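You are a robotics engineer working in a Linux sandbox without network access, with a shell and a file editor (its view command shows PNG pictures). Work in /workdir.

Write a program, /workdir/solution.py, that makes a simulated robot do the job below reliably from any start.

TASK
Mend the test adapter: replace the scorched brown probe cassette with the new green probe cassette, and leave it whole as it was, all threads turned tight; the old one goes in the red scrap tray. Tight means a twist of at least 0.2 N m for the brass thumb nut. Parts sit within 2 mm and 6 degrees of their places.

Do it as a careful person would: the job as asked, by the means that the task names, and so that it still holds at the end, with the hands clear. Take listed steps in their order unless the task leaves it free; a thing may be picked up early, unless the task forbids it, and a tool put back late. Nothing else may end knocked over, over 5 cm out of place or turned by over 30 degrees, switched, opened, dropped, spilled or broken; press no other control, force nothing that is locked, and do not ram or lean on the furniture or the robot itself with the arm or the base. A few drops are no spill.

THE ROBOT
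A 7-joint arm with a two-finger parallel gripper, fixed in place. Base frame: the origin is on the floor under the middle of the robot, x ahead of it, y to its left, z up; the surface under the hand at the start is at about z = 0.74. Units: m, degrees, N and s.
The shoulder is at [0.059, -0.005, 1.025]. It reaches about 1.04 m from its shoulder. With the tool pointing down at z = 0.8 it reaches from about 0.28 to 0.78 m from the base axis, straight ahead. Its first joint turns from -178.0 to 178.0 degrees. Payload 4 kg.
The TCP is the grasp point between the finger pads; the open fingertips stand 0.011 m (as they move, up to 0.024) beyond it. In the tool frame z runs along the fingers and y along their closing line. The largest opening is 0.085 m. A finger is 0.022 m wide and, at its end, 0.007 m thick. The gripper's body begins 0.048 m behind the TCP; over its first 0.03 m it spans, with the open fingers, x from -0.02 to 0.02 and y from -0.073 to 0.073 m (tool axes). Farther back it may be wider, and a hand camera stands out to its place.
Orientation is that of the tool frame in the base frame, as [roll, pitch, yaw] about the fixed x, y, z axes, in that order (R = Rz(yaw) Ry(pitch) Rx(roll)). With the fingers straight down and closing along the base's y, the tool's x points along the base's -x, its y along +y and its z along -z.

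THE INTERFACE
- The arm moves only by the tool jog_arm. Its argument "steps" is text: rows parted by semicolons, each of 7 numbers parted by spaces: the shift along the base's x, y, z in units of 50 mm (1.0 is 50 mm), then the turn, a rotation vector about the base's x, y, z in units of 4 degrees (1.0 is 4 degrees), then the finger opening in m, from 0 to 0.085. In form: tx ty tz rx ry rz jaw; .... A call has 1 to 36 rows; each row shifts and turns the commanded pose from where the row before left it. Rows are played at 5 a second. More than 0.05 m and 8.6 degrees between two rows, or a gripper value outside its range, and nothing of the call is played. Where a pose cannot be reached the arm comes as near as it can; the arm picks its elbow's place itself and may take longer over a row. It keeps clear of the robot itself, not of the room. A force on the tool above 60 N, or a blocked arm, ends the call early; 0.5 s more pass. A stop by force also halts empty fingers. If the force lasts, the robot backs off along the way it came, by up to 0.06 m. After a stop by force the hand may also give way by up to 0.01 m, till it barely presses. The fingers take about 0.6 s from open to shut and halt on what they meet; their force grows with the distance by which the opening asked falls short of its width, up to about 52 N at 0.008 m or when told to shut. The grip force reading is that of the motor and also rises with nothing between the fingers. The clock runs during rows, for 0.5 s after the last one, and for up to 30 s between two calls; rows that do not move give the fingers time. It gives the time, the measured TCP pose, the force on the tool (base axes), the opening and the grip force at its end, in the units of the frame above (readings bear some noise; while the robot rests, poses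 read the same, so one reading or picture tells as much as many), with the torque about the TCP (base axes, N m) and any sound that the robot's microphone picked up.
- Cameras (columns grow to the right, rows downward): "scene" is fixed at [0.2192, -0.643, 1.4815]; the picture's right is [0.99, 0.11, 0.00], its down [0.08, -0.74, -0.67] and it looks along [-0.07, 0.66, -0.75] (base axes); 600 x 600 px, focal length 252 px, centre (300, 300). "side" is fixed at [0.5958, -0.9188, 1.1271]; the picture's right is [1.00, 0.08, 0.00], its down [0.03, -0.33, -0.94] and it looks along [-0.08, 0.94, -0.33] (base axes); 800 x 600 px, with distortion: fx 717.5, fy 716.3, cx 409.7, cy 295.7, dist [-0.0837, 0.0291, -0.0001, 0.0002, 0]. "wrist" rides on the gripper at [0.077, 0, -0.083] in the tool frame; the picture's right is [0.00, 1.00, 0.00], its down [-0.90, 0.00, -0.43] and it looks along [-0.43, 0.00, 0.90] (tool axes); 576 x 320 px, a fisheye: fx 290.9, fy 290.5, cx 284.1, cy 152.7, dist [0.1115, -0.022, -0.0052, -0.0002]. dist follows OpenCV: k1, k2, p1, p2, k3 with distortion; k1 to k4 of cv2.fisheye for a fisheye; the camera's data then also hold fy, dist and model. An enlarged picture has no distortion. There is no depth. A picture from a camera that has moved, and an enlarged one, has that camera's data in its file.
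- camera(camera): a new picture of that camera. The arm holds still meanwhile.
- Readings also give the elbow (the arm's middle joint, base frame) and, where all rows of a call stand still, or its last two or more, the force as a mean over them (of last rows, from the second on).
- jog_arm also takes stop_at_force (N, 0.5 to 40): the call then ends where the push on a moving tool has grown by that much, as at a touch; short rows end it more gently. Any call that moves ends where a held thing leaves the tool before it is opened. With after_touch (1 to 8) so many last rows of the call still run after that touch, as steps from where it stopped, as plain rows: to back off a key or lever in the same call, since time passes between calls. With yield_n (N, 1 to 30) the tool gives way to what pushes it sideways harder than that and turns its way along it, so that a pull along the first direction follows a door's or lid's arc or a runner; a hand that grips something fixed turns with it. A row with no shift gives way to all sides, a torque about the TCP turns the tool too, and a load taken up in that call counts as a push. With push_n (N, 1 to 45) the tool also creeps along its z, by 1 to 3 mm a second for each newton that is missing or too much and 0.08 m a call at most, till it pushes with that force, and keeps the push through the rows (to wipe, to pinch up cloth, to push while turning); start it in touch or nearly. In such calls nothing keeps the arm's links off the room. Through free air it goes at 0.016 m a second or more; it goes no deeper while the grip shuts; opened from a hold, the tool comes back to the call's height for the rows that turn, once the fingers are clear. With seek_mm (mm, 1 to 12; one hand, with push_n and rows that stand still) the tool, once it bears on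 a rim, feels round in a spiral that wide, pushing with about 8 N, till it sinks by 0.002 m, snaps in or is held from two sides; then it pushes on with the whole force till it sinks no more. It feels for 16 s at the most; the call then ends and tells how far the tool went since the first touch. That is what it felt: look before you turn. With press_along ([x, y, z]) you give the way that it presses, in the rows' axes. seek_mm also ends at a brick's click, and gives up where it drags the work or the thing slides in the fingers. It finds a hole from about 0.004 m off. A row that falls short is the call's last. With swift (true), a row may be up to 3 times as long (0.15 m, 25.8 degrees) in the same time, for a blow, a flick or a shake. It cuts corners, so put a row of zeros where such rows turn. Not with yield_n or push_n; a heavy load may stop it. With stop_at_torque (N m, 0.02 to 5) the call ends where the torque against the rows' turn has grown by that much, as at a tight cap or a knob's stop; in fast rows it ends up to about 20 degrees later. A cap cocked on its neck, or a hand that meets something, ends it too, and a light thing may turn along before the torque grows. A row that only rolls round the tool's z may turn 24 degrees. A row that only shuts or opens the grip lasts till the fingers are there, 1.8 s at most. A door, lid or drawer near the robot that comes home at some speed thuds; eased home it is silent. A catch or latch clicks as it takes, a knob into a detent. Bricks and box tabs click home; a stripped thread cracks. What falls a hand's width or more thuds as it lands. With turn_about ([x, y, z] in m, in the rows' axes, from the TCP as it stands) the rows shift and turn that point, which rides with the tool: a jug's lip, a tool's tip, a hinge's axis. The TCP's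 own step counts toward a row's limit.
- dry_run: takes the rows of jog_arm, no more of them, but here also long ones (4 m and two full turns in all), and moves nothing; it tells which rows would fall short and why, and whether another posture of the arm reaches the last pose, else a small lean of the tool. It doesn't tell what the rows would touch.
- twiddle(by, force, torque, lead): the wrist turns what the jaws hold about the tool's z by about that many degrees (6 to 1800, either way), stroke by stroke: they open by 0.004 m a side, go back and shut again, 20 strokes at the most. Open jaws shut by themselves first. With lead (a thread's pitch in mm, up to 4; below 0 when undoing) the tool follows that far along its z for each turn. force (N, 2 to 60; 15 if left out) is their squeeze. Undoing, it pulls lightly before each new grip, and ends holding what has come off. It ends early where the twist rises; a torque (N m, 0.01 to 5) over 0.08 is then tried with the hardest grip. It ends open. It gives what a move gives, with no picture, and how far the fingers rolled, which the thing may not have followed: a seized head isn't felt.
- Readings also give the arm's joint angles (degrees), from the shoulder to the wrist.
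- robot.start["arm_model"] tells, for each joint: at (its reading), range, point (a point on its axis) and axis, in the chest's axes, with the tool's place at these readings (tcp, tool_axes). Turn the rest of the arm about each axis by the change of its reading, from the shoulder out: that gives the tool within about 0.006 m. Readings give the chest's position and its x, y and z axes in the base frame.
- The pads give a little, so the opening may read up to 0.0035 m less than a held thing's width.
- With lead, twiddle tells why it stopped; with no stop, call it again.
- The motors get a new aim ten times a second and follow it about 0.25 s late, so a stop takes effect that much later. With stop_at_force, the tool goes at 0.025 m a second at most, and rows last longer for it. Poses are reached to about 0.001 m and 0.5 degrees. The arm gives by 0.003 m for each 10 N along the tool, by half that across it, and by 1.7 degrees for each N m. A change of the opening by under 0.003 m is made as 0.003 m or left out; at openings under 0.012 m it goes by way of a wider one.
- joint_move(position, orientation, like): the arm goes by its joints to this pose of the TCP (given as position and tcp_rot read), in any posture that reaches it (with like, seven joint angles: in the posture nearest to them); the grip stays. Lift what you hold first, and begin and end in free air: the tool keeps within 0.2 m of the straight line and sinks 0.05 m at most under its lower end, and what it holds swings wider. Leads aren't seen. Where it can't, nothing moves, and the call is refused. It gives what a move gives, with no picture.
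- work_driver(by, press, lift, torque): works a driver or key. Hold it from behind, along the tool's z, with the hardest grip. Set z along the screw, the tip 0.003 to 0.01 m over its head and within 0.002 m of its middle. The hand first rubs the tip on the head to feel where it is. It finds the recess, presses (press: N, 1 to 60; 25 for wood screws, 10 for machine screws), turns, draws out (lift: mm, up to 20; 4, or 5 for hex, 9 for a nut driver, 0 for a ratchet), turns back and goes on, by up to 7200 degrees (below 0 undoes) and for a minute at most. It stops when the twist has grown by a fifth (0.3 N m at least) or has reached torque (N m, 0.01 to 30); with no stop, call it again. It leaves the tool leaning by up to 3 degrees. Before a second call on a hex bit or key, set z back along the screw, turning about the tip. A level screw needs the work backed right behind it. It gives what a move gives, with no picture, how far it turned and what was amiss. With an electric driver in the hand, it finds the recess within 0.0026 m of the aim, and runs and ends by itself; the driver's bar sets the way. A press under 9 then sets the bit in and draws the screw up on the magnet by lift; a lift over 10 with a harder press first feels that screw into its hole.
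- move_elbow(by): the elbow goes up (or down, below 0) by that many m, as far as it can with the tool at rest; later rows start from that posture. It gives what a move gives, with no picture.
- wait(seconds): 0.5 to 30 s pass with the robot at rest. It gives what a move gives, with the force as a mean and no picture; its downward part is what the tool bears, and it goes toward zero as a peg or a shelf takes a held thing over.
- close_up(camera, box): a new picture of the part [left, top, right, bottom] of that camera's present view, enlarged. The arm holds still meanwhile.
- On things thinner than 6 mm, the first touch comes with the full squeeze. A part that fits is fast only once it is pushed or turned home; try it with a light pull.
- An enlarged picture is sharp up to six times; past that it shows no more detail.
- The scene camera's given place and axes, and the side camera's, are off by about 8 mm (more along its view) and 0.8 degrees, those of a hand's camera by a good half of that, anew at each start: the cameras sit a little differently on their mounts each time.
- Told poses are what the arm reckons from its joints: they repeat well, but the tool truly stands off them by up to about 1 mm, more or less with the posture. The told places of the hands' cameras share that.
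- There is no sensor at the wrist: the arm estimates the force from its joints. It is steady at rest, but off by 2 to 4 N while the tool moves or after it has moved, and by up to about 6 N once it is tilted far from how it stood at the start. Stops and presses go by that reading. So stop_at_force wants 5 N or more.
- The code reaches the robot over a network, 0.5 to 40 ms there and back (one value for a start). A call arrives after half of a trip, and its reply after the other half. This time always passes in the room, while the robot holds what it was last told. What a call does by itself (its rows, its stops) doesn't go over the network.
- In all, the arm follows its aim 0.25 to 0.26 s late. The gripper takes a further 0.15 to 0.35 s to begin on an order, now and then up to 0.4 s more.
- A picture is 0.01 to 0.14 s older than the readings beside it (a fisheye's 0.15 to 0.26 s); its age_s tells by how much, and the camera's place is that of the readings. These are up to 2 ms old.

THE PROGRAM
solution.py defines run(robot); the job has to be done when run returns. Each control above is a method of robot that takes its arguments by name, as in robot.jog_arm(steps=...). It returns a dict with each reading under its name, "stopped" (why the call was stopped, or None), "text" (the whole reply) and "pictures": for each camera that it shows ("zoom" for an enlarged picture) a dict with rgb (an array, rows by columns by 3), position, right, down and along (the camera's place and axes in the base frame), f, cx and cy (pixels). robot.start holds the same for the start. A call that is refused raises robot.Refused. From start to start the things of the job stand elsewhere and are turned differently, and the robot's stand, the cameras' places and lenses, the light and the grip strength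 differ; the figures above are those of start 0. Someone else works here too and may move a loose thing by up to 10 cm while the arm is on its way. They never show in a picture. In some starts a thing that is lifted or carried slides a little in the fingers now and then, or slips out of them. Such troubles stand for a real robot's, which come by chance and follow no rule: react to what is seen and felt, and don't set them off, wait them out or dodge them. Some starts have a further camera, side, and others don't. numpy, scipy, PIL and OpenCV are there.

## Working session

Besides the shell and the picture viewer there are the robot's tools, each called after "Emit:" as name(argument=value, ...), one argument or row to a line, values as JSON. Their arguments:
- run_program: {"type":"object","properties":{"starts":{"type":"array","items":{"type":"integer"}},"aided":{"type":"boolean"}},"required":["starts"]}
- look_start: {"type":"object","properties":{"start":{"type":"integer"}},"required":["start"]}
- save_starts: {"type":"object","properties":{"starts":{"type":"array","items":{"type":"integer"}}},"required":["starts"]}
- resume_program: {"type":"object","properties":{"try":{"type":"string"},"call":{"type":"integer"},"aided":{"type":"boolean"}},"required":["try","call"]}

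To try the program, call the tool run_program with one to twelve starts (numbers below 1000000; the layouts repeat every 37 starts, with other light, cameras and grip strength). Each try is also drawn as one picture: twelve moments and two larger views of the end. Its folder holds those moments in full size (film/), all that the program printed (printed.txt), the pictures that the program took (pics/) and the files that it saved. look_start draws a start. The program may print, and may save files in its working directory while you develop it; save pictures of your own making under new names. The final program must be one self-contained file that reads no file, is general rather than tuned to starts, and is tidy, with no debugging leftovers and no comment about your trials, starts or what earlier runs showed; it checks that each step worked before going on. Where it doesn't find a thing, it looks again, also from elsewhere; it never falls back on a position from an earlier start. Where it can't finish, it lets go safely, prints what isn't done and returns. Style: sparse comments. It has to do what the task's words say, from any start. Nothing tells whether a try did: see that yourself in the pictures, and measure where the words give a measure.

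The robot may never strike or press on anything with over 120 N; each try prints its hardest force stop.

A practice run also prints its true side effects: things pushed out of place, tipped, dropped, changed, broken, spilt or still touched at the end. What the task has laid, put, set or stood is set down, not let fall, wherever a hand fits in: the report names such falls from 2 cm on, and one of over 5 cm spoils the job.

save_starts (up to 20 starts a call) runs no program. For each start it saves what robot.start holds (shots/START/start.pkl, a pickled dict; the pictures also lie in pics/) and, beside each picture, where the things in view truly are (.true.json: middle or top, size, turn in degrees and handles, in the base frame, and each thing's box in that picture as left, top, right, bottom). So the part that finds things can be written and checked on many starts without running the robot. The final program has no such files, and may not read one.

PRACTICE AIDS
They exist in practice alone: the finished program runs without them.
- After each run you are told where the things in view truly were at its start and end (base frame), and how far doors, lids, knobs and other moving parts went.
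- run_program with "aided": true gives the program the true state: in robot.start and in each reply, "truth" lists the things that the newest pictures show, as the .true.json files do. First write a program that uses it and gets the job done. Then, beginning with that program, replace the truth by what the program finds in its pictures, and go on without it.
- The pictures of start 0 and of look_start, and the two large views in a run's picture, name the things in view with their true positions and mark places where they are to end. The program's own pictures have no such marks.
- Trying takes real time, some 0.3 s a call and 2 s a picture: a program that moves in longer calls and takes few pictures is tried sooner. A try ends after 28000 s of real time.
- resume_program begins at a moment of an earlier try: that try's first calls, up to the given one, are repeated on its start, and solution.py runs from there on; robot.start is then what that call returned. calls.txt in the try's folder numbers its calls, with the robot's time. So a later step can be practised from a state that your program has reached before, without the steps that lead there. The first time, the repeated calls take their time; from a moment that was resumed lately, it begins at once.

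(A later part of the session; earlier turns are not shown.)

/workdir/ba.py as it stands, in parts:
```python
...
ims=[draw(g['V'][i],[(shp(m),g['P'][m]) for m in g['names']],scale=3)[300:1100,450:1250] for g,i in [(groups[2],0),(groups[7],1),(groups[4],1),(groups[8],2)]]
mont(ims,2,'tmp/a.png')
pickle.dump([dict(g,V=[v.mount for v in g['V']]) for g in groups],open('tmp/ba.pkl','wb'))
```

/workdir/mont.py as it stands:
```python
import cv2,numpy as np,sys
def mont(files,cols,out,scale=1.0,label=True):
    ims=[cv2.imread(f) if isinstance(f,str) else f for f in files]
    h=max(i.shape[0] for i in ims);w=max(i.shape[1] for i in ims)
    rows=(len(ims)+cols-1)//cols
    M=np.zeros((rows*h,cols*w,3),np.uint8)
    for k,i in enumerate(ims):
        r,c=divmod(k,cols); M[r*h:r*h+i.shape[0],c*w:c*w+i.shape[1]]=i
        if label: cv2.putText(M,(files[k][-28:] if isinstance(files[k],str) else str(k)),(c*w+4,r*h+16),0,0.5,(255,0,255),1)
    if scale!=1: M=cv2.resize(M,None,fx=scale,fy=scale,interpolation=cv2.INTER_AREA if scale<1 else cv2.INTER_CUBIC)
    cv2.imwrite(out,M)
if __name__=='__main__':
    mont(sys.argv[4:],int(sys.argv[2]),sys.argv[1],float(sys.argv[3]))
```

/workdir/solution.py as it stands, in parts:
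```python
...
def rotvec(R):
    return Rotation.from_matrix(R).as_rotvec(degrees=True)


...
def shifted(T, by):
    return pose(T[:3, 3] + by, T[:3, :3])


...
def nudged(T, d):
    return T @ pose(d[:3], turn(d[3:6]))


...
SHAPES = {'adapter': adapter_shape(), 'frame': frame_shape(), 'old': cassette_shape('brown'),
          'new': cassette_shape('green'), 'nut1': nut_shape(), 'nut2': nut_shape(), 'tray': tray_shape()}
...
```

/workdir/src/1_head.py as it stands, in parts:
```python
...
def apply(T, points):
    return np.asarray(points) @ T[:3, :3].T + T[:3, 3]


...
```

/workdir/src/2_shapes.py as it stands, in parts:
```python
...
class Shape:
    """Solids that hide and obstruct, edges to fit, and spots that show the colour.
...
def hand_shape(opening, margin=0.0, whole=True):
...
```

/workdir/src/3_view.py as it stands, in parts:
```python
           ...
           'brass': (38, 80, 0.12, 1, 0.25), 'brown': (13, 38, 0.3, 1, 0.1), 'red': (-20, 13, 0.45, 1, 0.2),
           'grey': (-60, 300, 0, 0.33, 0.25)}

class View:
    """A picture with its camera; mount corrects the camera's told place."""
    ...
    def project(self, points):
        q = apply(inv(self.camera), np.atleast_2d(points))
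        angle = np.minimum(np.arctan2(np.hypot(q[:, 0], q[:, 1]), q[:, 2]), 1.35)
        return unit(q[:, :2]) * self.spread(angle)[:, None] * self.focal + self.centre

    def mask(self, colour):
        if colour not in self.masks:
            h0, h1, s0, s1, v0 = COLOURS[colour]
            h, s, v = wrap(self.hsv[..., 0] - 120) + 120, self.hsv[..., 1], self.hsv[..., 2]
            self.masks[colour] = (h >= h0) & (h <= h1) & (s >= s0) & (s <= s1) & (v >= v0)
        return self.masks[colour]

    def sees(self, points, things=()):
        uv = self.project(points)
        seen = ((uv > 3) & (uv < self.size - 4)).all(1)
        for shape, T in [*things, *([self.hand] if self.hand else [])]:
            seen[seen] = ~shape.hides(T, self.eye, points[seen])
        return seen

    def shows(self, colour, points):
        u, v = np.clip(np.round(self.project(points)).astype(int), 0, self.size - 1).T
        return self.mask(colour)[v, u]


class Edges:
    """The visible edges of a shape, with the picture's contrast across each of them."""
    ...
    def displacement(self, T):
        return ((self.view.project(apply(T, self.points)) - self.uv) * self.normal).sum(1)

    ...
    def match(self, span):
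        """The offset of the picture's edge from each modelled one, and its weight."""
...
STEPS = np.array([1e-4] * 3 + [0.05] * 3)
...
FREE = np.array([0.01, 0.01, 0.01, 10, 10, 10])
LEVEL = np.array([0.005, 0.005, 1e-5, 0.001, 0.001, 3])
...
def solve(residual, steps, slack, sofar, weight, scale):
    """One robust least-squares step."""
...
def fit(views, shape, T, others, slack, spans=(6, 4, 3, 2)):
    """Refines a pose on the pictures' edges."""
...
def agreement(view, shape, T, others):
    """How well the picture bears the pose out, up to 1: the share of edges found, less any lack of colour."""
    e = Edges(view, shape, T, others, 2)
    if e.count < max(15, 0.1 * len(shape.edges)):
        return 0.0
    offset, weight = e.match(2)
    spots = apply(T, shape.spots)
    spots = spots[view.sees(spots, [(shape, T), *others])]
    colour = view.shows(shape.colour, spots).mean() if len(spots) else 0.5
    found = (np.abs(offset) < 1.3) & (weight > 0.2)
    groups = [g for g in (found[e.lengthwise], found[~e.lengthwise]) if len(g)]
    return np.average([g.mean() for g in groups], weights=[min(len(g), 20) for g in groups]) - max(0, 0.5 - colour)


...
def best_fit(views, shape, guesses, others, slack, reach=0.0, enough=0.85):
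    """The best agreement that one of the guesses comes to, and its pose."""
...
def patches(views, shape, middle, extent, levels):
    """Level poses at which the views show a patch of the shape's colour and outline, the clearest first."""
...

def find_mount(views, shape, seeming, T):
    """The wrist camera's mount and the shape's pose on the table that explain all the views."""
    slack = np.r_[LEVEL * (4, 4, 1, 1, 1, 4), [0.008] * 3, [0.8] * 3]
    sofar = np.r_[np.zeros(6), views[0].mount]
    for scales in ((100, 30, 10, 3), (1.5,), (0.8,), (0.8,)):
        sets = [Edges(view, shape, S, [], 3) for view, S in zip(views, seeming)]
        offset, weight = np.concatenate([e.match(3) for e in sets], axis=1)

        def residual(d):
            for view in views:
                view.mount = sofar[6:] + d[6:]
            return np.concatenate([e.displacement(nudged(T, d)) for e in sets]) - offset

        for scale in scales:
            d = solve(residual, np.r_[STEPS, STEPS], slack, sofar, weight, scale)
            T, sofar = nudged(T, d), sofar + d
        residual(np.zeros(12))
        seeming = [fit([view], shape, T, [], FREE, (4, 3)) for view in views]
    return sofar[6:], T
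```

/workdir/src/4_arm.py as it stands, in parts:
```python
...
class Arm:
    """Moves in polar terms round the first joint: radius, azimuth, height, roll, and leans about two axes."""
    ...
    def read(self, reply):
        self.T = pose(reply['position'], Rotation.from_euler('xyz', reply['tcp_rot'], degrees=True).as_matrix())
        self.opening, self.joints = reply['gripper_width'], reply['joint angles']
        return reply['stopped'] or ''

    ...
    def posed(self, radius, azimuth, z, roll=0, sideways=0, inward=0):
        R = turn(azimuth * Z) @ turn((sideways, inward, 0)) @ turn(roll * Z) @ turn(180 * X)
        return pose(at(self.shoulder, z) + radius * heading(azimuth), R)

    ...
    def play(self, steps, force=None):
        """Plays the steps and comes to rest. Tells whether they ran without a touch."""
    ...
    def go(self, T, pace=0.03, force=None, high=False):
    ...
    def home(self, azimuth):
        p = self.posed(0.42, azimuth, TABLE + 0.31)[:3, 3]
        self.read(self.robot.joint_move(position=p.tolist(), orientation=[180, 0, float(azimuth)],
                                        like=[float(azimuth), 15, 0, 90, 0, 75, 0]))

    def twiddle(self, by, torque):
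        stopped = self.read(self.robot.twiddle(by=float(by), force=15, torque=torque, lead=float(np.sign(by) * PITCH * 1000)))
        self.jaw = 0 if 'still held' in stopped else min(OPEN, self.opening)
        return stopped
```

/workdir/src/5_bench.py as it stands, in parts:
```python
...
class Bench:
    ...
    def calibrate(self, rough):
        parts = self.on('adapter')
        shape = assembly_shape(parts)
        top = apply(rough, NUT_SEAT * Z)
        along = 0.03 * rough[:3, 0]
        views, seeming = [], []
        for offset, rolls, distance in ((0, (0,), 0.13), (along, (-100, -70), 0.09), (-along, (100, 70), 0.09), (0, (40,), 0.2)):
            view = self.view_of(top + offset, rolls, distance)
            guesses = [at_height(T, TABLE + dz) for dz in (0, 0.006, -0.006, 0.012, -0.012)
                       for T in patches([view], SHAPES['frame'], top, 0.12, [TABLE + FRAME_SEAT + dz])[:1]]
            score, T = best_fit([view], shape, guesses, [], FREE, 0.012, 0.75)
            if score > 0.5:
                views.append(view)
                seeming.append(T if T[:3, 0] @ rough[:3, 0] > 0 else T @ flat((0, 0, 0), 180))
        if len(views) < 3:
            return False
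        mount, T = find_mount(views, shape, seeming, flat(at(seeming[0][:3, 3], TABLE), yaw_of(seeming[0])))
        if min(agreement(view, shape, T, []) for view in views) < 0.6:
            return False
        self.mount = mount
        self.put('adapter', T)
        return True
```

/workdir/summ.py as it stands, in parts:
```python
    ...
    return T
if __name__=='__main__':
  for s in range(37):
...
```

```bash
cd /workdir && wc -l src/*.py && cut -c1-230 runs/010_start0/log.txt | head -150
```

```text
  118 src/1_head.py
  211 src/2_shapes.py
  252 src/3_view.py
  126 src/4_arm.py
  266 src/5_bench.py
  386 src/6_job.py
 1359 total
> survey
  . joint_move [0.4798 0.01225 1.05] [180 0 1.685] [1.685 15 0 90 0 75] t 8.0 [0.4802, 0.0118, 1.0499] [-179.9, 0.1, 1.6] F [-2.1, -0.1, -0.9] w 0.0853 J7 -0.2  
      TRUTH adapter [([0.509, -0.082, 0.778], -70.0, 0)]
      TRUTH new [([0.44, 0.126, 0.755], 58.0, 0)]
      TRUTH frame [([0.51, -0.082, 0.799], -70.0, 0)]
      TRUTH nut [([0.487, -0.02, 0.812], -70.0, 0), ([0.533, -0.144, 0.812], -70.0, 0)]
      TRUTH old [([0.51, -0.082, 0.789], -70.0, 0)]
  . jog_arm 7 t 9.9 [0.5093, 0.0139, 1.07] [179.8, -35.1, 1.6] F [-2.5, 0.7, 0.2] w 0.0853 J7 -0.3  
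  . camera v0
  . jog_arm 10 t 12.5 [0.4555, -0.2134, 1.0698] [-180.0, -35.2, -28.0] F [-0.5, 0.1, 2.2] w 0.0853 J7 0.1  
      TRUTH tray [([0.575, -0.34, 0.755], -90.0, 0)]
  . camera v1
  . jog_arm 18 t 16.6 [0.4438, 0.2353, 1.0702] [-179.9, -35.0, 31.4] F [-1.3, 0.6, 0.2] w 0.0853 J7 2.1  
  . camera v2
  < sightings adapter [v0 v1 v2] [0.6098, 0.0161, 0.74] 0.6 = [<0.5168 -0.0829 0.7400 y108.0 t0.0>] (0.7s)
  > calibrate <0.5168 -0.0829 0.7400 y108.0 t0.0>
    < choose . = [<0.5168 -0.0829 0.9340 y-10.3 t0.0>] (0.0s)
    . jog_arm 15 t 20.9 [0.5166, -0.0825, 0.9336] [-180.0, 0.1, -10.2] F [0.2, 2.7, 0.0] w 0.0853 J7 1.1  
    . close_up v3
    fit [v3] grey n 5 score 0.85 <0.5133 -0.0819 0.7338 y110.3 t0.4> d [-3.4, -2.0, -6.2] (0.1s)
    < choose . = [<0.5075 -0.0544 0.8940 y-76.9 t0.0>] (0.0s)
    . jog_arm 11 t 24.3 [0.5074, -0.0544, 0.8939] [179.9, 0.0, -76.7] F [-0.2, -0.9, 1.3] w 0.0853 J7 -59.8  
    . close_up v4
    fit [v4] grey n 5 score 0.86 <0.5115 -0.0836 0.7339 y110.3 t0.2> d [0.7, -0.7, -6.1] (0.1s)
    < choose . = [<0.5260 -0.1115 0.8940 y56.6 t0.0>] (0.0s)
    . jog_arm 19 t 29.2 [0.5259, -0.1112, 0.8939] [-179.9, 0.2, 56.4] F [-0.6, -0.6, 1.3] w 0.0853 J7 60.6  
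    . close_up v5
    fit [v5] grey n 5 score 0.89 <0.5115 -0.0784 0.7332 y110.2 t0.3> d [-2.3, 1.5, -6.8] (0.1s)
    < choose . = [<0.5168 -0.0829 1.0040 y29.7 t0.0>] (0.0s)
    . jog_arm 6 t 31.6 [0.5171, -0.0831, 1.0038] [179.9, -0.1, 30.0] F [-1.1, -0.7, 0.3] w 0.0853 J7 36.2  
    . close_up v6
    fit [v6] grey n 5 score 0.82 <0.5131 -0.0805 0.7331 y110.3 t0.2> d [-0.6, -0.6, -6.9] (0.1s)
    mount [[0.0029, 0.006, -0.0044, 0.1241, -0.8905, 0.9641] <0.5104 -0.0806 0.7400 y109.1 t0.0>] [np.float64(0.85), np.float64(0.86), np.float64(0.89), np.float64(0.79)]
  < calibrate = True (8.0s)
  < sightings new [v0 v1 v2] [0.6098, 0.0161, 0.74] 0.6 [0.74] = [<0.4388 0.1301 0.7400 y60.0 t0.0>] (0.4s)
  < sightings tray [v0 v1 v2] [0.6098, 0.0161, 0.74] 0.6 [0.74] = [<0.5768 -0.3439 0.7400 y90.0 t0.0>] (0.6s)
> take_off nut1
  > take nut1
    > unscrew nut1
      > approach nut1
        < choose . . = [<0.4888 -0.0182 0.8311 y-0.0 t-0.0> 0.047] (0.0s)
        . jog_arm 8 t 35.9 [0.4884, -0.0181, 0.8596] [180.0, 0.1, -0.1] F [-0.6, -0.5, 0.5] w 0.0472 J7 -0.1  
        . close_up v7
        fit [v7] grey n 1 score 0.96 <0.5091 -0.0813 0.7400 y109.1 t0.0> d [-1.2, -0.7, 0.0] (0.1s)
        fit [v7] brass n 6 score 0.87 <0.4875 -0.0189 0.8042 y109.1 t0.0> d [-0.0, -0.0, 0.2] (0.0s)
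        . jog_arm 3 t 37.1 [0.4875, -0.0192, 0.8587] [180.0, 0.1, -0.1] F [-1.1, 0.0, 0.5] w 0.0472 J7 0.1  
        . jog_arm 9 8 t 39.4 [0.4874, -0.019, 0.832] [-179.9, -0.4, -0.1] F [-1.5, -0.9, 2.7] w 0.0472 J7 -0.1  
        . jog_arm 3 t 40.5 [0.4876, -0.0191, 0.8311] [-180.0, 0.1, -0.1] F [-1.5, 1.5, 3.1] w 0.0472 J7 -0.1  
    ! unscrew Refused('-2362.6946167749534 is not a number from -1800 to 1800')
  ! take Refused('-2362.6946167749534 is not a number from -1800 to 1800')
! take_off Refused('-2362.6946167749534 is not a number from -1800 to 1800')
> free_hand
  . wait 0.5 t 41.6 [0.4876, -0.0191, 0.8312] [-180.0, 0.1, -0.1] F [-1.4, 1.7, 3.2] w 0.0472 J7 -0.1  
  . jog_arm 3 t 43.1 [0.4876, -0.0191, 0.8311] [-180.0, 0.1, -0.1] F [-1.5, 1.5, 3.2] w 0.059 J7 -0.1  
  . jog_arm 8 12 t 45.2 [0.4878, -0.0192, 0.8592] [-180.0, 0.1, -0.1] F [-0.6, 0.9, -2.5] w 0.059 J7 0.2  
> take_off nut1
  > take nut1
    > unscrew nut1
      > approach nut1
        < choose . . = [<0.4875 -0.0189 0.8313 y-0.0 t-0.0> 0.047] (0.1s)
        . jog_arm 3 t 46.4 [0.4877, -0.0182, 0.8592] [-180.0, 0.1, -0.1] F [-0.7, -0.2, -1.4] w 0.0472 J7 0.0  
        . close_up v8
        fit [v8] grey n 1 score 0.96 <0.5091 -0.0813 0.7400 y109.1 t0.0> d [-0.0, 0.0, 0.0] (0.1s)
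        fit [v8] brass n 6 score 0.86 <0.4875 -0.0189 0.8041 y109.1 t0.0> d [-0.0, -0.0, -0.1] (0.0s)
        . jog_arm 3 t 47.6 [0.4879, -0.0192, 0.8591] [180.0, 0.1, 0.4] F [-0.3, 0.3, -1.1] w 0.0472 J7 0.6  
        . jog_arm 9 8 t 49.9 [0.4866, -0.0192, 0.8317] [-179.9, -0.3, -0.1] F [-1.8, -1.1, -0.2] w 0.0472 J7 0.0  
        . jog_arm 3 t 51.0 [0.4877, -0.0191, 0.8316] [180.0, 0.2, -0.1] F [-2.9, -0.7, -0.7] w 0.0472 J7 -0.1  
        . jog_arm 3 t 52.2 [0.4877, -0.0191, 0.8305] [180.0, 0.2, -0.1] F [-2.7, -0.3, -0.6] w 0.0472 J7 -0.1  
        . jog_arm 3 t 53.3 [0.4874, -0.0178, 0.8317] [-179.9, -0.3, -0.1] F [-2.7, 0.6, -2.2] w 0.0472 J7 -0.1  
    ! unscrew Refused('-2387.9023315884665 is not a number from -1800 to 1800')
  ! take Refused('-2387.9023315884665 is not a number from -1800 to 1800')
! take_off Refused('-2387.9023315884665 is not a number from -1800 to 1800')
> free_hand
  . wait 0.5 t 54.3 [0.4875, -0.018, 0.8317] [-179.9, -0.3, -0.1] F [-2.7, 0.6, -2.1] w 0.0472 J7 -0.1  
  . jog_arm 3 t 55.8 [0.4875, -0.018, 0.8317] [-179.9, -0.3, -0.1] F [-2.6, 0.5, -2.2] w 0.059 J7 -0.1  
  . jog_arm 8 12 t 57.9 [0.4876, -0.0183, 0.8599] [-179.9, -0.4, -0.1] F [-2.2, -0.1, -1.7] w 0.059 J7 0.2  
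> take_off nut1
  > take nut1
    > unscrew nut1
      > approach nut1
        < choose . . = [<0.4875 -0.0189 0.8313 y-0.0 t-0.0> 0.047] (0.0s)
        . jog_arm 3 t 59.1 [0.4876, -0.0192, 0.8587] [179.5, 0.1, -0.1] F [-1.1, 0.6, -1.6] w 0.0472 J7 -0.4  
        . close_up v9
        fit [v9] grey n 1 score 0.95 <0.5090 -0.0813 0.7400 y109.1 t0.0> d [-0.1, -0.0, 0.0] (0.1s)
        fit [v9] brass n 6 score 0.50 <0.4875 -0.0189 0.8042 y109.1 t0.0> d [0.0, 0.0, 0.1] (0.1s)
        . jog_arm 3 t 60.4 [0.487, -0.0184, 0.8597] [-180.0, 0.1, 0.4] F [-1.2, 0.4, -1.5] w 0.0472 J7 0.5  
        . jog_arm 10 8 t 62.9 [0.4876, -0.0193, 0.8314] [-179.9, -0.2, 0.0] F [-0.2, 0.4, 2.0] w 0.0472 J7 0.1  
        . jog_arm 3 t 64.0 [0.4878, -0.0193, 0.8316] [-179.9, -0.2, 0.0] F [-0.2, 0.1, 1.9] w 0.0472 J7 0.1  
        . jog_arm 3 t 65.1 [0.4878, -0.0193, 0.8315] [-180.0, 0.3, 0.0] F [-1.2, 1.7, -0.6] w 0.0472 J7 0.0  
        . jog_arm 3 t 66.2 [0.4876, -0.0179, 0.8312] [-180.0, 0.2, 0.0] F [-1.1, 0.6, -0.9] w 0.0472 J7 -0.1  
    ! unscrew Refused('-2362.3959742952475 is not a number from -1800 to 1800')
  ! take Refused('-2362.3959742952475 is not a number from -1800 to 1800')
! take_off Refused('-2362.3959742952475 is not a number from -1800 to 1800')
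> free_hand
  . wait 0.5 t 67.3 [0.4876, -0.0179, 0.8312] [-180.0, 0.3, 0.0] F [-1.0, 0.6, -0.8] w 0.0472 J7 -0.1  
  . jog_arm 3 t 68.6 [0.4872, -0.0179, 0.831] [-179.9, -0.3, 0.0] F [-1.5, 0.1, -1.4] w 0.059 J7 0.0  
  . jog_arm 8 12 t 70.7 [0.4871, -0.0183, 0.86] [-179.9, -0.3, 0.0] F [-0.8, -0.9, -1.4] w 0.059 J7 0.3  
> take_off nut1
  > take nut1
    > unscrew nut1
      > approach nut1
        < choose . . = [<0.4875 -0.0189 0.8313 y-0.0 t-0.0> 0.047] (0.0s)
        . jog_arm 3 t 71.9 [0.487, -0.0193, 0.8591] [-180.0, 0.3, 0.0] F [-0.6, 0.5, -2.1] w 0.0472 J7 0.3  
        . close_up v10
        fit [v10] grey n 1 score 0.96 <0.5091 -0.0815 0.7400 y109.1 t0.0> d [0.0, -0.2, 0.0] (0.1s)
        fit [v10] brass n 6 score 0.85 <0.4875 -0.0191 0.8042 y109.1 t0.0> d [-0.0, -0.0, 0.0] (0.0s)
        . jog_arm 3 t 73.1 [0.488, -0.0194, 0.859] [-180.0, 0.2, 0.0] F [-1.4, 0.6, -1.6] w 0.0472 J7 0.3  
        . jog_arm 9 8 t 75.4 [0.4873, -0.0188, 0.8316] [-179.9, -0.2, 0.0] F [-2.9, 0.1, -0.7] w 0.0472 J7 0.1  
        . jog_arm 3 t 76.5 [0.4874, -0.0188, 0.8317] [-179.9, -0.2, 0.0] F [-2.8, 0.2, -0.7] w 0.0472 J7 0.1  
        . jog_arm 3 t 77.7 [0.4875, -0.0196, 0.8307] [179.7, 0.1, -0.1] F [-1.5, 0.0, -0.6] w 0.0472 J7 -0.3  
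        . jog_arm 3 t 78.8 [0.4875, -0.0183, 0.8319] [179.7, 0.1, -0.1] F [-3.0, -0.2, -2.1] w 0.0472 J7 -0.4  
    ! unscrew Refused('-2361.1000386723535 is not a number from -1800 to 1800')
  ! take Refused('-2361.1000386723535 is not a number from -1800 to 1800')
! take_off Refused('-2361.1000386723535 is not a number from -1800 to 1800')
> free_hand
  . wait 0.5 t 79.8 [0.4874, -0.0184, 0.8318] [179.7, 0.1, -0.1] F [-2.9, 0.0, -2.0] w 0.0472 J7 -0.4  
  . jog_arm 3 t 81.1 [0.4875, -0.0191, 0.8319] [180.0, 0.1, 0.0] F [-2.6, 0.3, 0.3] w 0.059 J7 0.1  
  . jog_arm 8 12 t 83.2 [0.4874, -0.0193, 0.8586] [180.0, 0.1, 0.0] F [-0.4, -0.6, -0.5] w 0.059 J7 0.4  
> take_off nut1
  > take nut1
    > unscrew nut1
      > approach nut1
        < choose . . = [<0.4875 -0.0191 0.8313 y-0.0 t-0.0> 0.047] (0.0s)
        . jog_arm 3 t 84.4 [0.488, -0.019, 0.86] [180.0, 0.1, 0.0] F [-2.2, 1.3, -0.7] w 0.0472 J7 0.4  
        . close_up v11
        fit [v11] grey n 1 score 0.96 <0.5091 -0.0812 0.7400 y109.1 t0.0> d [0.1, 0.3, -0.0] (0.1s)
        fit [v11] brass n 6 score 0.90 <0.4875 -0.0188 0.8039 y109.1 t0.0> d [-0.0, -0.0, -0.3] (0.0s)
        . jog_arm 3 t 85.6 [0.4871, -0.0189, 0.859] [-179.9, -0.4, 0.0] F [-2.1, -0.2, -0.5] w 0.0472 J7 0.4  
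        . jog_arm 9 8 t 87.9 [0.4876, -0.0189, 0.8309] [-180.0, 0.1, 0.0] F [-0.6, -0.7, 1.0] w 0.0472 J7 0.1  
        . jog_arm 3 t 89.0 [0.4878, -0.019, 0.8311] [-180.0, 0.1, 0.0] F [-0.8, -0.5, 0.9] w 0.0472 J7 0.1  
    ! unscrew Refused('-2458.4717574376377 is not a number from -1800 to 1800')
  ! take Refused('-2458.4717574376377 is not a number from -1800 to 1800')
! take_off Refused('-2458.4717574376377 is not a number from -1800 to 1800')
> free_hand
  . wait 0.5 t 90.1 [0.4878, -0.019, 0.831] [-180.0, 0.1, 0.0] F [-0.8, -0.6, 1.0] w 0.0472 J7 0.1  
  . jog_arm 3 t 91.4 [0.4877, -0.0189, 0.831] [-180.0, 0.1, 0.0] F [-0.8, -0.5, 1.0] w 0.059 J7 0.1  
  . jog_arm 8 12 t 93.5 [0.4877, -0.0189, 0.8594] [-180.0, 0.1, 0.0] F [-2.2, 0.2, -1.4] w 0.059 J7 0.4  
> take_off nut1
  > take nut1
    > unscrew nut1
      > approach nut1
        < choose . . = [<0.4875 -0.0189 0.8311 y-0.0 t-0.0> 0.047] (0.0s)
        . jog_arm 3 t 94.7 [0.4876, -0.0189, 0.8594] [180.0, 0.1, 0.0] F [-2.2, 0.1, -1.6] w 0.0472 J7 0.4  
        . close_up v12
        fit [v12] grey n 1 score 0.96 <0.5091 -0.0812 0.7400 y109.1 t0.0> d [-0.0, 0.0, 0.0] (0.1s)
        fit [v12] brass n 6 score 0.32 <0.4875 -0.0188 0.8041 y109.1 t0.0> d [-0.0, -0.0, 0.1] (0.1s)
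      ! approach Trouble('the thumb nut is not where it should be')
    ! unscrew Trouble('the thumb nut is not where it should be')
  ! take Trouble('the thumb nut is not where it should be')
! take_off Trouble('the thumb nut is not where it should be')
```

```bash
cd /workdir && cat > ld.py <<'EOF'
from dev import *
def mkshape(d):
    s=Shape(); s.__dict__.update(d); return s
class Run:
    def __init__(s,run):
        s.V,s.F=pickle.load(open(f'/workdir/runs/{run}/shots.pkl','rb'))
    def view(s,i,mount=None):
        d=s.V[i]; pic=dict(d['pic']); pic['rgb']=cv2.imdecode(pic['rgb'],1)
        return View(pic,d['mount'] if mount is None else mount,(hand_shape(d['w'],0.0015,False),d['T']))
    def fits(s,i):
        return [dict(views=f[1],shape=mkshape(f[2]),guesses=f[3],others=[(mkshape(o),P) for o,P in f[4]],slack=f[5],a=f[6],k=f[7],r=f[8]) for f in s.F if i in f[1]]
    def pic(s,i,scale=1,overlay=True):
        v=s.view(i); fs=[f for f in s.fits(i) if f['r'][1] is not None]
        im=v.picture['rgb'][:,:,::-1].copy()
        if scale!=1: im=cv2.resize(im,None,fx=scale,fy=scale,interpolation=cv2.INTER_CUBIC)
        for f in fs if overlay else ():
            e=Edges(v,f['shape'],f['r'][1],f['others'],2)
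            if not e.count: continue
            o,w=e.match(2)
            for p,oo,ww in zip(e.uv,o,w):
                cv2.circle(im,tuple(np.round(((p+0.5)*scale-0.5)*16).astype(int)),16,(0,255,0) if abs(oo)<1.3 and ww>0.2 else (0,0,255),-1,cv2.LINE_AA,4)
        cv2.putText(im,f"v{i} "+' '.join('%.2f'%f['r'][0] for f in fs),(4,22),0,0.7,(255,0,255),2)
        return im
if __name__=='__main__':
    import sys
    R=Run(sys.argv[1]); ids=[int(x) for x in sys.argv[4:]]
    mont([R.pic(abs(i),overlay=i>=0) for i in ids],int(sys.argv[2]),'tmp/a.png',float(sys.argv[3]),label=False)
EOF
python3 ld.py 010_start0 3 0.9 7 9 12 -7 -9 -12; python3 - <<'EOF'
from ld import *
G=pickle.load(open('tmp/ba.pkl','rb'))
for g in G: print({k:(v if k!='P' else '') for k,v in g.items()})
R=Run('010_start0')
for i in (7,9,12):
    v=R.view(i); f=R.fits(i)[1]; T=f['r'][1]; sp=apply(T,f['shape'].spots); sp=sp[v.sees(sp,[(f['shape'],T),*f['others']])]
    uv=np.round(v.project(sp)).astype(int); print(v.hsv[uv[:,1],uv[:,0]])
EOF
```

```text
{'run': '008_start0', 'tag': 'cal', 'names': ['frame', 'adapter', 'nut1', 'nut2'], 'P': '', 'V': [array([ 0.001 ,  0.0051, -0.0047,  0.0237, -0.3041,  0.0235]), array([ 0.001 ,  0.0052, -0.0049,  0.0333, -0.2911,  0.0146]), array([ 0.0012,  0.0053, -0.005 ,  0.006 , -0.2776,  0.0378]), array([ 0.001 ,  0.0052, -0.0049,  0.016 , -0.3103,  0.019 ]), array([ 0.001 ,  0.0052, -0.0048,  0.02  , -0.3009,  0.0099]), array([ 0.0009,  0.0053, -0.0048,  0.0126, -0.3196,  0.018 ]), array([ 0.001 ,  0.0054, -0.0048, -0.005 , -0.3113,  0.0261]), array([ 0.001 ,  0.0052, -0.0051,  0.0546, -0.3114,  0.0071])]}
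{'run': '008_start0', 'tag': 'emptyorb', 'names': ['adapter'], 'P': '', 'V': [array([ 0.001 ,  0.0053, -0.005 ,  0.0139, -0.3203,  0.0218]), array([ 0.0011,  0.0052, -0.0048,  0.0393, -0.2934,  0.0221]), array([ 0.001 ,  0.0053, -0.005 ,  0.0134, -0.2973,  0.0266]), array([ 0.001 ,  0.0051, -0.0048,  0.0489, -0.3138,  0.0053]), array([ 0.001 ,  0.0053, -0.0048,  0.0275, -0.3023,  0.009 ])]}
{'run': '008_start0', 'tag': 'nutorb', 'names': ['nut1'], 'P': '', 'V': [array([ 0.0011,  0.0052, -0.0049,  0.0225, -0.299 ,  0.0183]), array([ 0.001 ,  0.0053, -0.0049,  0.0174, -0.3109,  0.0175]), array([ 0.0011,  0.0053, -0.0048,  0.0121, -0.2967,  0.0187])]}
{'run': '008_start0', 'tag': 'frameorb', 'names': ['frame'], 'P': '', 'V': [array([ 0.001 ,  0.0054, -0.0048,  0.0085, -0.3173,  0.0164]), array([ 0.0012,  0.0052, -0.0047,  0.0171, -0.2908,  0.0216]), array([ 0.001 ,  0.0054, -0.0049,  0.0191, -0.3027,  0.0116])]}
{'run': '008_start0', 'tag': 'neworb', 'names': ['new'], 'P': '', 'V': [array([ 0.0012,  0.0052, -0.0049,  0.027 , -0.29  ,  0.019 ]), array([ 0.0011,  0.0052, -0.0049,  0.0209, -0.3072,  0.0165]), array([ 0.0011,  0.0051, -0.0048,  0.0349, -0.2907,  0.0192])]}
{'run': '008_start1', 'tag': 'cal', 'names': ['frame', 'adapter', 'nut1', 'nut2'], 'P': '', 'V': [array([ 0.0031,  0.0028,  0.0127,  0.5276,  0.7028, -0.2529]), array([ 0.0031,  0.0028,  0.0127,  0.5236,  0.7169, -0.2733]), array([ 0.0031,  0.0029,  0.0127,  0.5277,  0.6751, -0.281 ]), array([ 0.003 ,  0.0029,  0.0127,  0.5181,  0.7049, -0.2849]), array([ 0.0031,  0.0029,  0.0126,  0.5178,  0.7005, -0.2623]), array([ 0.003 ,  0.0029,  0.0128,  0.5316,  0.6918, -0.2837]), array([ 0.003 ,  0.0031,  0.0126,  0.5178,  0.7076, -0.2518]), array([ 0.0032,  0.0027,  0.0125,  0.563 ,  0.7091, -0.2322])]}
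{'run': '008_start1', 'tag': 'emptyorb', 'names': ['adapter'], 'P': '', 'V': [array([ 0.003 ,  0.003 ,  0.0127,  0.527 ,  0.7033, -0.2587]), array([ 0.0031,  0.0029,  0.0126,  0.5282,  0.7011, -0.2719]), array([ 0.0031,  0.0029,  0.0129,  0.5156,  0.6876, -0.2602]), array([ 0.003 ,  0.0029,  0.0127,  0.5294,  0.7038, -0.2693]), array([ 0.0032,  0.0029,  0.0127,  0.5096,  0.7118, -0.2647])]}
{'run': '008_start1', 'tag': 'nutorb', 'names': ['nut1'], 'P': '', 'V': [array([ 0.003 ,  0.0029,  0.0127,  0.5292,  0.694 , -0.2659]), array([ 0.003 ,  0.0029,  0.0127,  0.5271,  0.6898, -0.2663]), array([ 0.003 ,  0.003 ,  0.0127,  0.5217,  0.6941, -0.2661])]}
{'run': '008_start1', 'tag': 'frameorb', 'names': ['frame'], 'P': '', 'V': [array([ 0.003 ,  0.0029,  0.0128,  0.5423,  0.6742, -0.2589]), array([ 0.0031,  0.003 ,  0.0128,  0.5136,  0.7039, -0.2692]), array([ 0.0031,  0.0029,  0.0126,  0.5408,  0.7078, -0.2735])]}
{'run': '008_start1', 'tag': 'neworb', 'names': ['new'], 'P': '', 'V': [array([ 0.003 ,  0.0029,  0.0126,  0.5266,  0.6984, -0.2784]), array([ 0.0031,  0.0028,  0.0128,  0.5305,  0.6946, -0.2583]), array([ 0.003 ,  0.0028,  0.0127,  0.5501,  0.6988, -0.2619])]}
[[58.9385  0.1623  0.9889]
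 [59.5866  0.1445  0.9975]
 [62.5141  0.1311  0.9975]
 [59.777   0.1399  0.9998]
 [59.917   0.0868  0.9999]
 [60.0001  0.1162  1.    ]]
[[62.3808  0.1222  0.9988]
 [59.2766  0.1054  0.9998]
 [59.8578  0.0824  1.    ]
 [60.023   0.097   0.9981]
 [60.1309  0.0343  0.9998]
 [59.6535  0.0837  0.9978]]
[[ 57.8265   0.084    0.9994]
 [ 62.5761   0.0705   0.9973]
 [ 60.7853   0.0491   0.997 ]
 [ 57.2815   0.0644   0.9976]
 [101.5595   0.0006   0.9995]
 [ 61.4557   0.0356   0.9993]]
```

View /workdir/tmp/a.png

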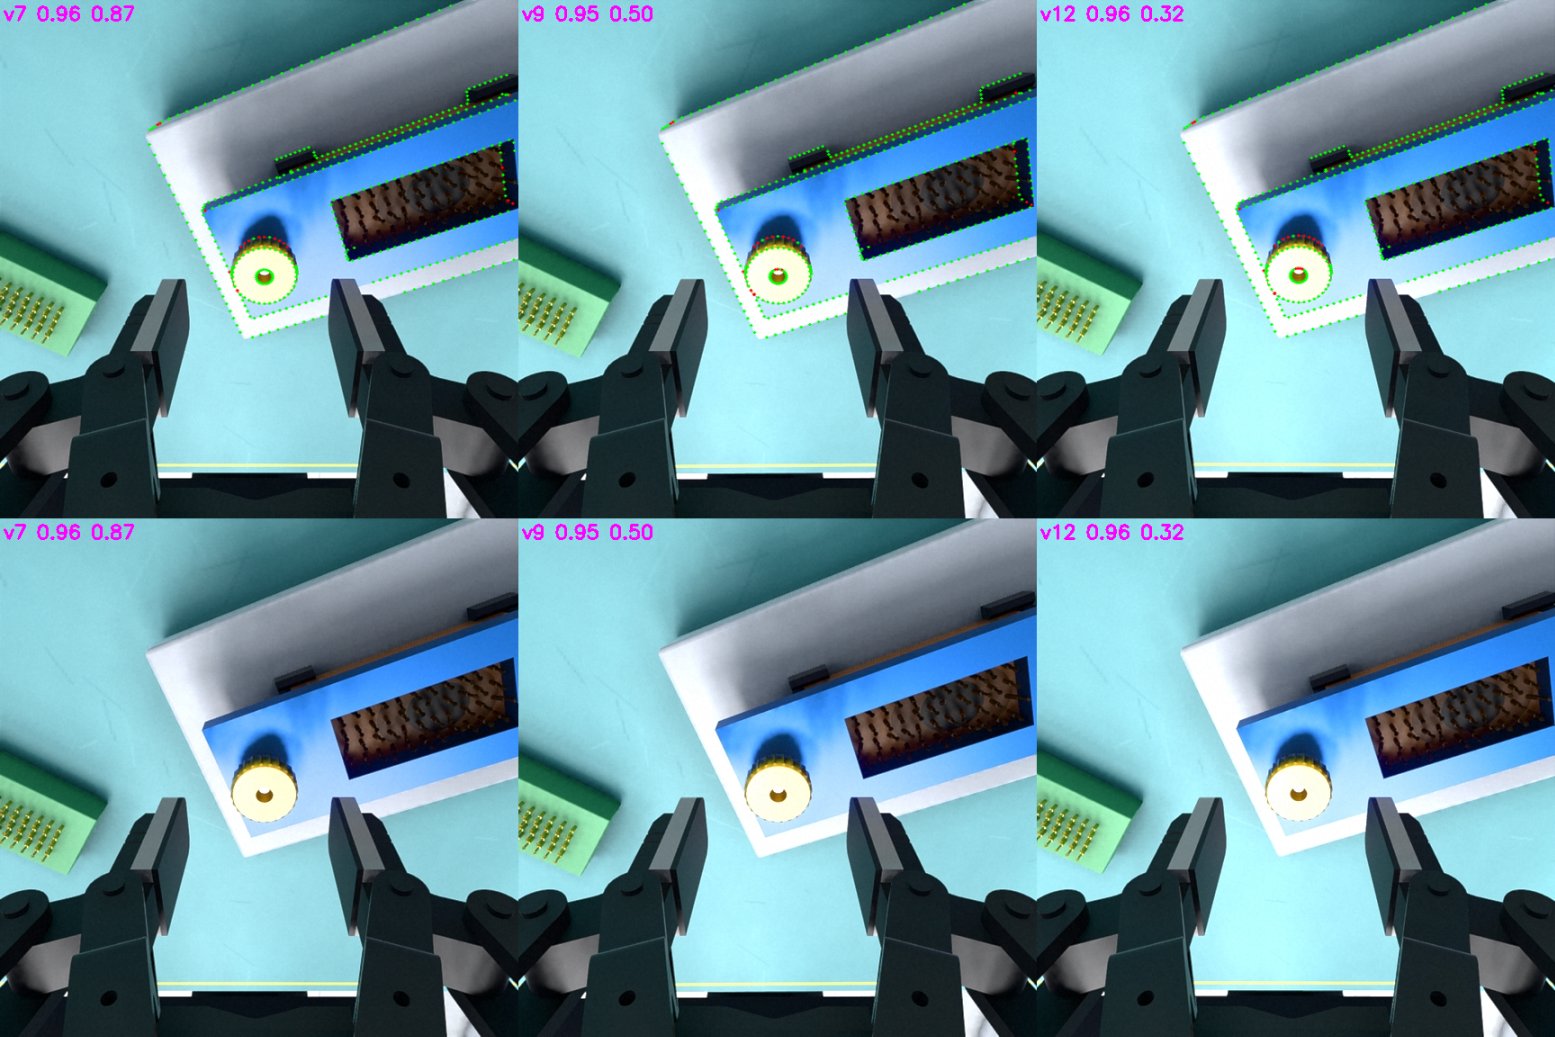

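```bash
cd /workdir && python3 - <<'EOF'
s=open('src/3_view.py').read()
s=s.replace("""           'grey': (-60, 300, 0, 0.33, 0.25)}""","""           'grey': (-60, 300, 0, 0.33, 0.25), 'glare': (-60, 300, 0, 0.2, 0.96)}""")
s=s.replace("""            self.masks[colour] = (h >= h0) & (h <= h1) & (s >= s0) & (s <= s1) & (v >= v0)
""","""            self.masks[colour] = (h >= h0) & (h <= h1) & (s >= s0) & (s <= s1) & (v >= v0)
            if colour == 'brass':
                self.masks[colour] |= self.mask('glare')
""")
s=s.replace("colour = view.shows(shape.colour, spots).mean() if len(spots) else 0.5","colour = (view.shows(shape.colour, spots) | view.shows('glare', spots)).mean() if len(spots) else 0.5")
i=s.index('def find_mount')
s=s[:i]+'''def find_mount(views, shape, seeming, T):
    """The wrist camera's mount and the shape's pose on the table that explain all the views.

    A turn of the camera about the tool's z is hard to tell from a turn of the shape, so it gets little slack.
    """
    tool_axes = views[0].told[:3, :3].T @ views[0].hand[1][:3, :3]
    slack = np.r_[LEVEL * (4, 4, 1, 1, 1, 4), 0.008, 0.008, 0.008, 0.8, 0.8, 0.04]
    sofar = np.zeros(12)
    for scales in ((100, 30, 10, 3), (1.5,), (0.8,), (0.8,)):
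        sets = [Edges(view, shape, S, [], 3) for view, S in zip(views, seeming)]
        offset, weight = np.concatenate([e.match(3) for e in sets], axis=1)

        def residual(d):
            for view in views:
                view.mount = ((sofar + d)[6:].reshape(2, 3) @ tool_axes.T).ravel()
            return np.concatenate([e.displacement(nudged(T, d)) for e in sets]) - offset

        for scale in scales:
            d = solve(residual, np.r_[STEPS, STEPS], slack, sofar, weight, scale)
            T, sofar = nudged(T, d), sofar + d
        residual(np.zeros(12))
        seeming = [fit([view], shape, T, [], FREE, (4, 3)) for view in views]
    return views[0].mount, T
'''
open('src/3_view.py','w').write(s)
s=open('src/5_bench.py').read()
s=s.replace("along = 0.03 * rough[:3, 0]","along = 0.06 * rough[:3, 0]")
s=s.replace("patches([view], SHAPES['frame'], top, 0.12,","patches([view], SHAPES['frame'], top, 0.1,")
s=s.replace('''            score, T = best_fit([view], shape, guesses, [], FREE, 0.012, 0.75)
''','''            score, T = best_fit([view], shape, seeming[:1] + guesses, [], FREE, 0.015, 0.75)
''')
s=s.replace("        views, seeming = [], []\n","        views, seeming, self.mount = [], [], np.zeros(6)\n")
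open('src/5_bench.py','w').write(s)
s=open('src/4_arm.py').read()
s=s.replace("by=float(by)","by=float(np.clip(by, -1800, 1800))")
open('src/4_arm.py','w').write(s)
EOF
cat src/*.py > solution.py; cat >> solution.py <<'EOF'

def run(robot):
    a=Arm(robot); a.home(0); rng=np.random.default_rng(0)
    L=open('log.txt','w')
    def err(T): return np.r_[(a.T[:3,3]-T[:3,3])*1e3, rotvec(a.T[:3,:3]@T[:3,:3].T)].round(1).tolist()
    for mode in ('still','pos1','pos.6','full.5'):
        rng=np.random.default_rng(0)
        for k in range(8):
            T=a.posed(rng.uniform(.4,.6),rng.uniform(-5,15),0.9,rng.uniform(-80,80))
            a.go(shifted(T,.03*Z)); a.go(T,0.004,8)
            out=[err(T)]
            for i in range(4):
                d=np.r_[T[:3,3]-a.T[:3,3],rotvec(T[:3,:3]@a.T[:3,:3].T)]
                d=d*{'still':0,'pos1':np.r_[1,1,1,0,0,0],'pos.6':np.r_[.6,.6,.6,0,0,0],'full.5':.5}[mode]
                a.play([d]); out.append(err(T))
            print(mode,*out,file=L,flush=True)
EOF
```

```text
(no output)
```

Emit:
run_program(
  starts=[0],
  aided=true,
)

```text
start 0: the program ran to its end; ended at 339 s after 193 calls; force stops 0; side effects: none; picture: runs/011_start0/film.png
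truly, at the start (base frame, m): grey test adapter middle [0.509, -0.082, 0.778], turned -70.0 degrees; green probe cassette middle [0.44, 0.126, 0.755], turned 58.0 degrees; blue clamping frame middle [0.51, -0.082, 0.799], turned -70.0 degrees; brass thumb nut middle [0.487, -0.02, 0.812], turned -70.0 degrees; brass thumb nut middle [0.533, -0.144, 0.812], turned -70.0 degrees; scorched brown probe cassette middle [0.51, -0.082, 0.789], turned -70.0 degrees; red scrap tray top [0.575, -0.34, 0.744], turned -90.0 degrees
truly, at the end (base frame, m): grey test adapter middle [0.509, -0.082, 0.778], turned -70.0 degrees; green probe cassette middle [0.44, 0.126, 0.755], turned 58.0 degrees; blue clamping frame middle [0.51, -0.082, 0.799], turned -70.0 degrees; brass thumb nut middle [0.487, -0.02, 0.812], turned -70.0 degrees; brass thumb nut middle [0.533, -0.144, 0.812], turned -70.0 degrees; scorched brown probe cassette middle [0.51, -0.082, 0.789], turned -70.0 degrees; red scrap tray top [0.575, -0.34, 0.744], turned -90.0 degrees; leaflet middle [0.838, -0.167, 0.873], turned -71.0 degrees; red scrap tray middle [0.575, -0.34, 0.755], turned -90.0 degrees
```

```bash
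cd /workdir && cat $(ls -d runs/* | tail -1)/log.txt | tr -d ','
```

```text
still [-0.4 -0.0 -0.5 -0.0 -0.2 0.0] [-0.3 -0.0 -0.4 -0.0 -0.2 0.0] [-0.4 -0.0 -0.5 -0.0 -0.2 0.0] [-0.3 -0.0 -0.5 -0.0 -0.2 0.0] [-0.3 -0.0 -0.5 -0.0 -0.2 0.0]
still [-0.2 0.3 -0.2 -0.0 0.0 0.1] [-0.0 0.3 0.0 -0.0 -0.1 0.1] [-0.1 0.3 -0.1 -0.0 -0.1 0.1] [-0.0 0.3 0.0 -0.0 -0.1 0.1] [-0.1 0.3 -0.1 -0.0 -0.1 0.1]
still [0.5 0.7 0.0 -0.1 0.1 -0.3] [0.5 0.6 0.0 -0.1 0.1 -0.3] [0.5 0.6 0.0 -0.1 0.1 -0.3] [0.5 0.6 0.0 -0.1 0.1 -0.3] [0.6 0.6 0.0 -0.1 0.1 -0.3]
still [-0.2 0.0 -0.4 -0.0 0.0 -0.3] [-0.2 0.0 -0.1 -0.0 0.0 -0.3] [-0.2 0.0 -0.2 -0.0 0.0 -0.3] [-0.2 0.0 -0.2 -0.0 0.0 -0.3] [-0.2 0.0 -0.2 -0.0 0.0 -0.3]
still [0.1 0.1 0.0 -0.1 0.1 0.2] [0.1 0.1 0.0 -0.1 0.1 0.2] [0.1 0.1 0.0 -0.1 0.1 0.2] [0.1 0.1 0.0 -0.1 0.1 0.2] [0.1 0.1 0.0 -0.1 0.1 0.2]
still [0.1 -0.2 0.5 -0.3 0.2 0.0] [-0.2 -0.2 0.4 -0.1 0.1 -0.1] [-0.2 -0.2 0.3 -0.1 0.1 -0.1] [-0.2 -0.2 0.4 -0.1 0.1 -0.1] [-0.2 -0.2 0.4 -0.1 0.1 -0.1]
still [-0.5 0.2 0.1 0.1 0.0 0.0] [-0.5 0.2 0.1 0.1 0.0 0.0] [-0.5 0.2 0.1 0.1 0.0 0.0] [-0.5 0.2 0.1 0.1 0.0 0.0] [-0.5 0.2 0.1 0.1 0.0 0.0]
still [0.5 0.4 0.3 0.1 0.2 -0.2] [0.5 0.4 0.3 0.1 0.2 -0.2] [0.5 0.4 0.3 0.1 0.2 -0.2] [0.5 0.4 0.3 0.1 0.2 -0.2] [0.5 0.4 0.3 0.1 0.2 -0.2]
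pos1 [-0.5 -0.1 0.1 0.1 0.1 -0.2] [0.6 0.1 0.2 0.1 0.1 -0.2] [-0.3 -0.3 0.2 0.1 0.1 -0.2] [-0.5 -0.1 -0.9 0.1 0.1 -0.2] [0.4 0.9 0.0 0.1 0.1 -0.2]
pos1 [0.6 -0.7 0.3 0.1 -0.2 0.1] [0.2 0.3 0.4 0.1 -0.2 0.1] [0.4 0.3 -0.9 0.1 -0.2 0.1] [-0.5 0.0 0.2 0.1 -0.2 0.1] [-0.0 -0.2 0.2 0.1 -0.2 0.1]
pos1 [-0.0 0.4 0.0 -0.2 0.2 0.0] [0.3 -0.8 0.2 -0.2 0.2 0.0] [0.1 0.2 0.3 -0.2 0.2 0.0] [0.1 0.2 0.3 -0.2 0.2 0.0] [-0.4 0.2 -0.4 -0.1 0.1 0.0]
pos1 [0.1 0.3 -0.5 -0.1 0.2 -0.1] [0.3 0.1 0.4 -0.1 0.2 -0.1] [0.2 0.1 0.2 -0.1 0.2 -0.1] [-0.3 0.1 -0.1 -0.1 0.2 -0.1] [-0.4 0.1 -0.2 -0.1 0.2 -0.1]
pos1 [0.2 -0.2 -0.6 0.1 0.1 0.1] [0.2 -0.2 -0.6 0.1 0.1 0.1] [0.4 -0.3 0.5 0.1 0.1 0.1] [-0.6 0.6 0.5 0.1 -0.0 0.1] [0.4 -0.1 -0.5 0.1 0.1 0.1]
pos1 [0.2 0.2 -0.5 -0.3 0.1 -0.1] [0.3 0.2 -0.3 -0.3 0.1 -0.1] [0.3 0.1 0.9 -0.3 0.1 -0.1] [-0.7 -0.0 -0.1 -0.3 0.1 -0.1] [0.3 0.1 -0.1 -0.3 0.1 -0.1]
pos1 [-0.2 0.5 -0.1 -0.2 -0.1 0.0] [0.1 -0.6 0.0 -0.2 -0.1 0.0] [-0.0 0.2 0.1 -0.2 -0.1 0.0] [-0.0 0.2 0.1 -0.2 -0.1 0.0] [-0.0 0.2 0.1 -0.2 -0.1 0.0]
pos1 [-0.8 0.3 0.4 -0.3 0.1 0.0] [0.3 0.6 -0.5 -0.3 0.1 0.0] [0.2 -0.5 0.1 -0.3 0.1 0.0] [-1.2 0.3 0.1 -0.3 0.1 0.0] [1.0 -0.2 0.1 -0.3 0.1 0.0]
pos.6 [0.0 -0.5 0.4 0.0 -0.1 -0.4] [0.1 -0.5 0.7 0.1 -0.2 -0.4] [0.1 -0.5 0.6 0.0 -0.1 -0.4] [-0.2 0.7 -0.6 0.0 -0.1 -0.4] [-0.2 -0.4 0.4 0.1 -0.2 -0.4]
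pos.6 [0.3 0.1 -0.7 0.2 -0.0 0.2] [-0.8 0.0 -0.3 0.2 -0.0 0.2] [0.2 0.0 -0.5 0.2 -0.0 0.2] [0.2 0.0 -0.4 0.2 -0.0 0.2] [0.3 0.2 0.6 0.2 -0.0 0.2]
pos.6 [0.4 0.0 0.5 -0.1 0.2 0.1] [0.5 0.0 0.7 -0.1 0.2 0.1] [-0.3 -0.3 -0.2 -0.1 0.2 0.1] [-0.3 -0.3 -0.3 -0.1 0.2 0.1] [0.7 0.2 -0.5 -0.1 0.2 0.1]
pos.6 [0.1 0.4 0.2 -0.1 -0.0 0.0] [0.2 0.4 0.4 -0.1 -0.0 0.0] [0.2 0.4 0.3 -0.1 -0.0 0.0] [0.2 -0.7 0.3 -0.1 -0.0 0.0] [-0.0 0.2 -0.9 -0.1 -0.0 0.0]
pos.6 [-0.3 -0.6 0.5 0.3 -0.3 0.1] [-0.2 -0.6 0.8 0.3 -0.3 0.1] [-0.3 0.3 -0.4 0.3 -0.3 0.1] [0.3 0.6 -0.5 0.4 -0.2 0.1] [0.3 -0.6 0.1 0.3 -0.3 0.1]
pos.6 [-0.3 0.1 0.1 0.0 0.0 -0.2] [-0.3 0.1 0.2 0.0 -0.1 -0.2] [0.8 0.2 -0.1 0.0 0.0 -0.2] [-0.4 0.2 0.1 0.0 -0.1 -0.2] [-0.5 0.2 0.0 0.0 -0.1 -0.2]
pos.6 [-0.2 -0.1 -0.2 0.3 -0.2 -0.3] [-0.1 -0.1 -0.1 0.3 -0.2 -0.3] [-0.1 -0.1 -0.2 0.3 -0.2 -0.3] [-0.1 -0.1 -0.2 0.3 -0.2 -0.3] [-0.1 -0.1 -0.2 0.3 -0.2 -0.3]
pos.6 [0.3 -0.2 0.5 -0.0 -0.1 0.2] [0.4 -0.2 0.6 0.0 -0.2 0.2] [-0.2 -0.2 0.0 0.0 -0.2 0.2] [-0.2 -0.2 0.0 -0.0 -0.1 0.2] [-0.2 -0.2 0.0 -0.0 -0.1 0.2]
full.5 [0.3 0.5 -0.9 0.1 0.2 0.0] [-0.1 0.4 -0.2 -0.4 0.2 0.0] [0.0 -0.0 0.3 0.0 -0.0 0.1] [-0.1 -0.0 0.3 0.0 -0.0 0.1] [0.0 -0.0 0.3 0.0 -0.0 0.1]
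full.5 [-0.3 0.3 -0.4 0.1 -0.0 -0.1] [-0.2 0.3 -0.3 0.1 -0.1 -0.1] [-0.1 -0.8 -0.3 -0.0 0.4 -0.1] [0.7 0.4 -0.1 0.1 -0.1 -0.1] [-0.0 0.1 0.8 0.1 -0.1 -0.1]
full.5 [0.4 -0.7 0.7 -0.2 0.0 -0.4] [0.2 0.3 -0.4 -0.2 0.0 -0.4] [0.3 -0.6 -0.4 -0.2 0.0 0.1] [0.4 0.1 0.7 0.3 0.1 0.1] [-0.6 0.2 -0.1 0.3 0.1 0.1]
full.5 [0.3 -0.6 0.1 -0.3 0.1 -0.1] [0.2 0.3 0.4 0.3 0.1 -0.1] [0.2 0.3 0.3 0.3 0.1 -0.1] [-0.0 -0.1 -0.8 -0.3 0.1 -0.1] [0.2 -0.3 0.2 -0.2 0.0 -0.1]
full.5 [-0.5 -0.2 0.3 -0.4 0.0 0.1] [-0.5 -0.3 0.4 0.2 0.0 0.1] [-0.5 -0.3 0.4 0.2 0.0 0.1] [0.2 0.2 -0.4 -0.4 0.0 0.1] [0.3 0.2 -0.4 -0.3 -0.1 0.1]
full.5 [0.2 -0.1 -0.3 0.1 -0.1 -0.2] [0.3 -0.1 -0.2 0.1 -0.1 -0.2] [0.3 -0.1 -0.2 0.1 -0.1 0.3] [0.3 -0.1 -0.2 0.1 -0.1 0.3] [0.5 -0.0 0.9 0.1 -0.1 -0.2]
full.5 [0.5 0.3 -0.2 0.2 0.1 -0.1] [0.5 0.4 -0.1 -0.3 0.0 -0.1] [0.5 0.4 -0.1 -0.3 0.0 -0.1] [-0.5 -0.6 -0.3 0.2 0.1 0.4] [0.3 -0.2 -0.5 0.2 0.1 -0.1]
full.5 [0.4 0.0 -0.7 0.2 0.1 0.0] [-0.7 0.0 -0.3 0.2 0.1 0.0] [-0.7 0.0 -0.4 0.2 0.1 0.0] [0.2 0.1 0.6 0.2 0.1 0.0] [0.5 -1.2 -0.6 0.2 0.1 0.0]
```

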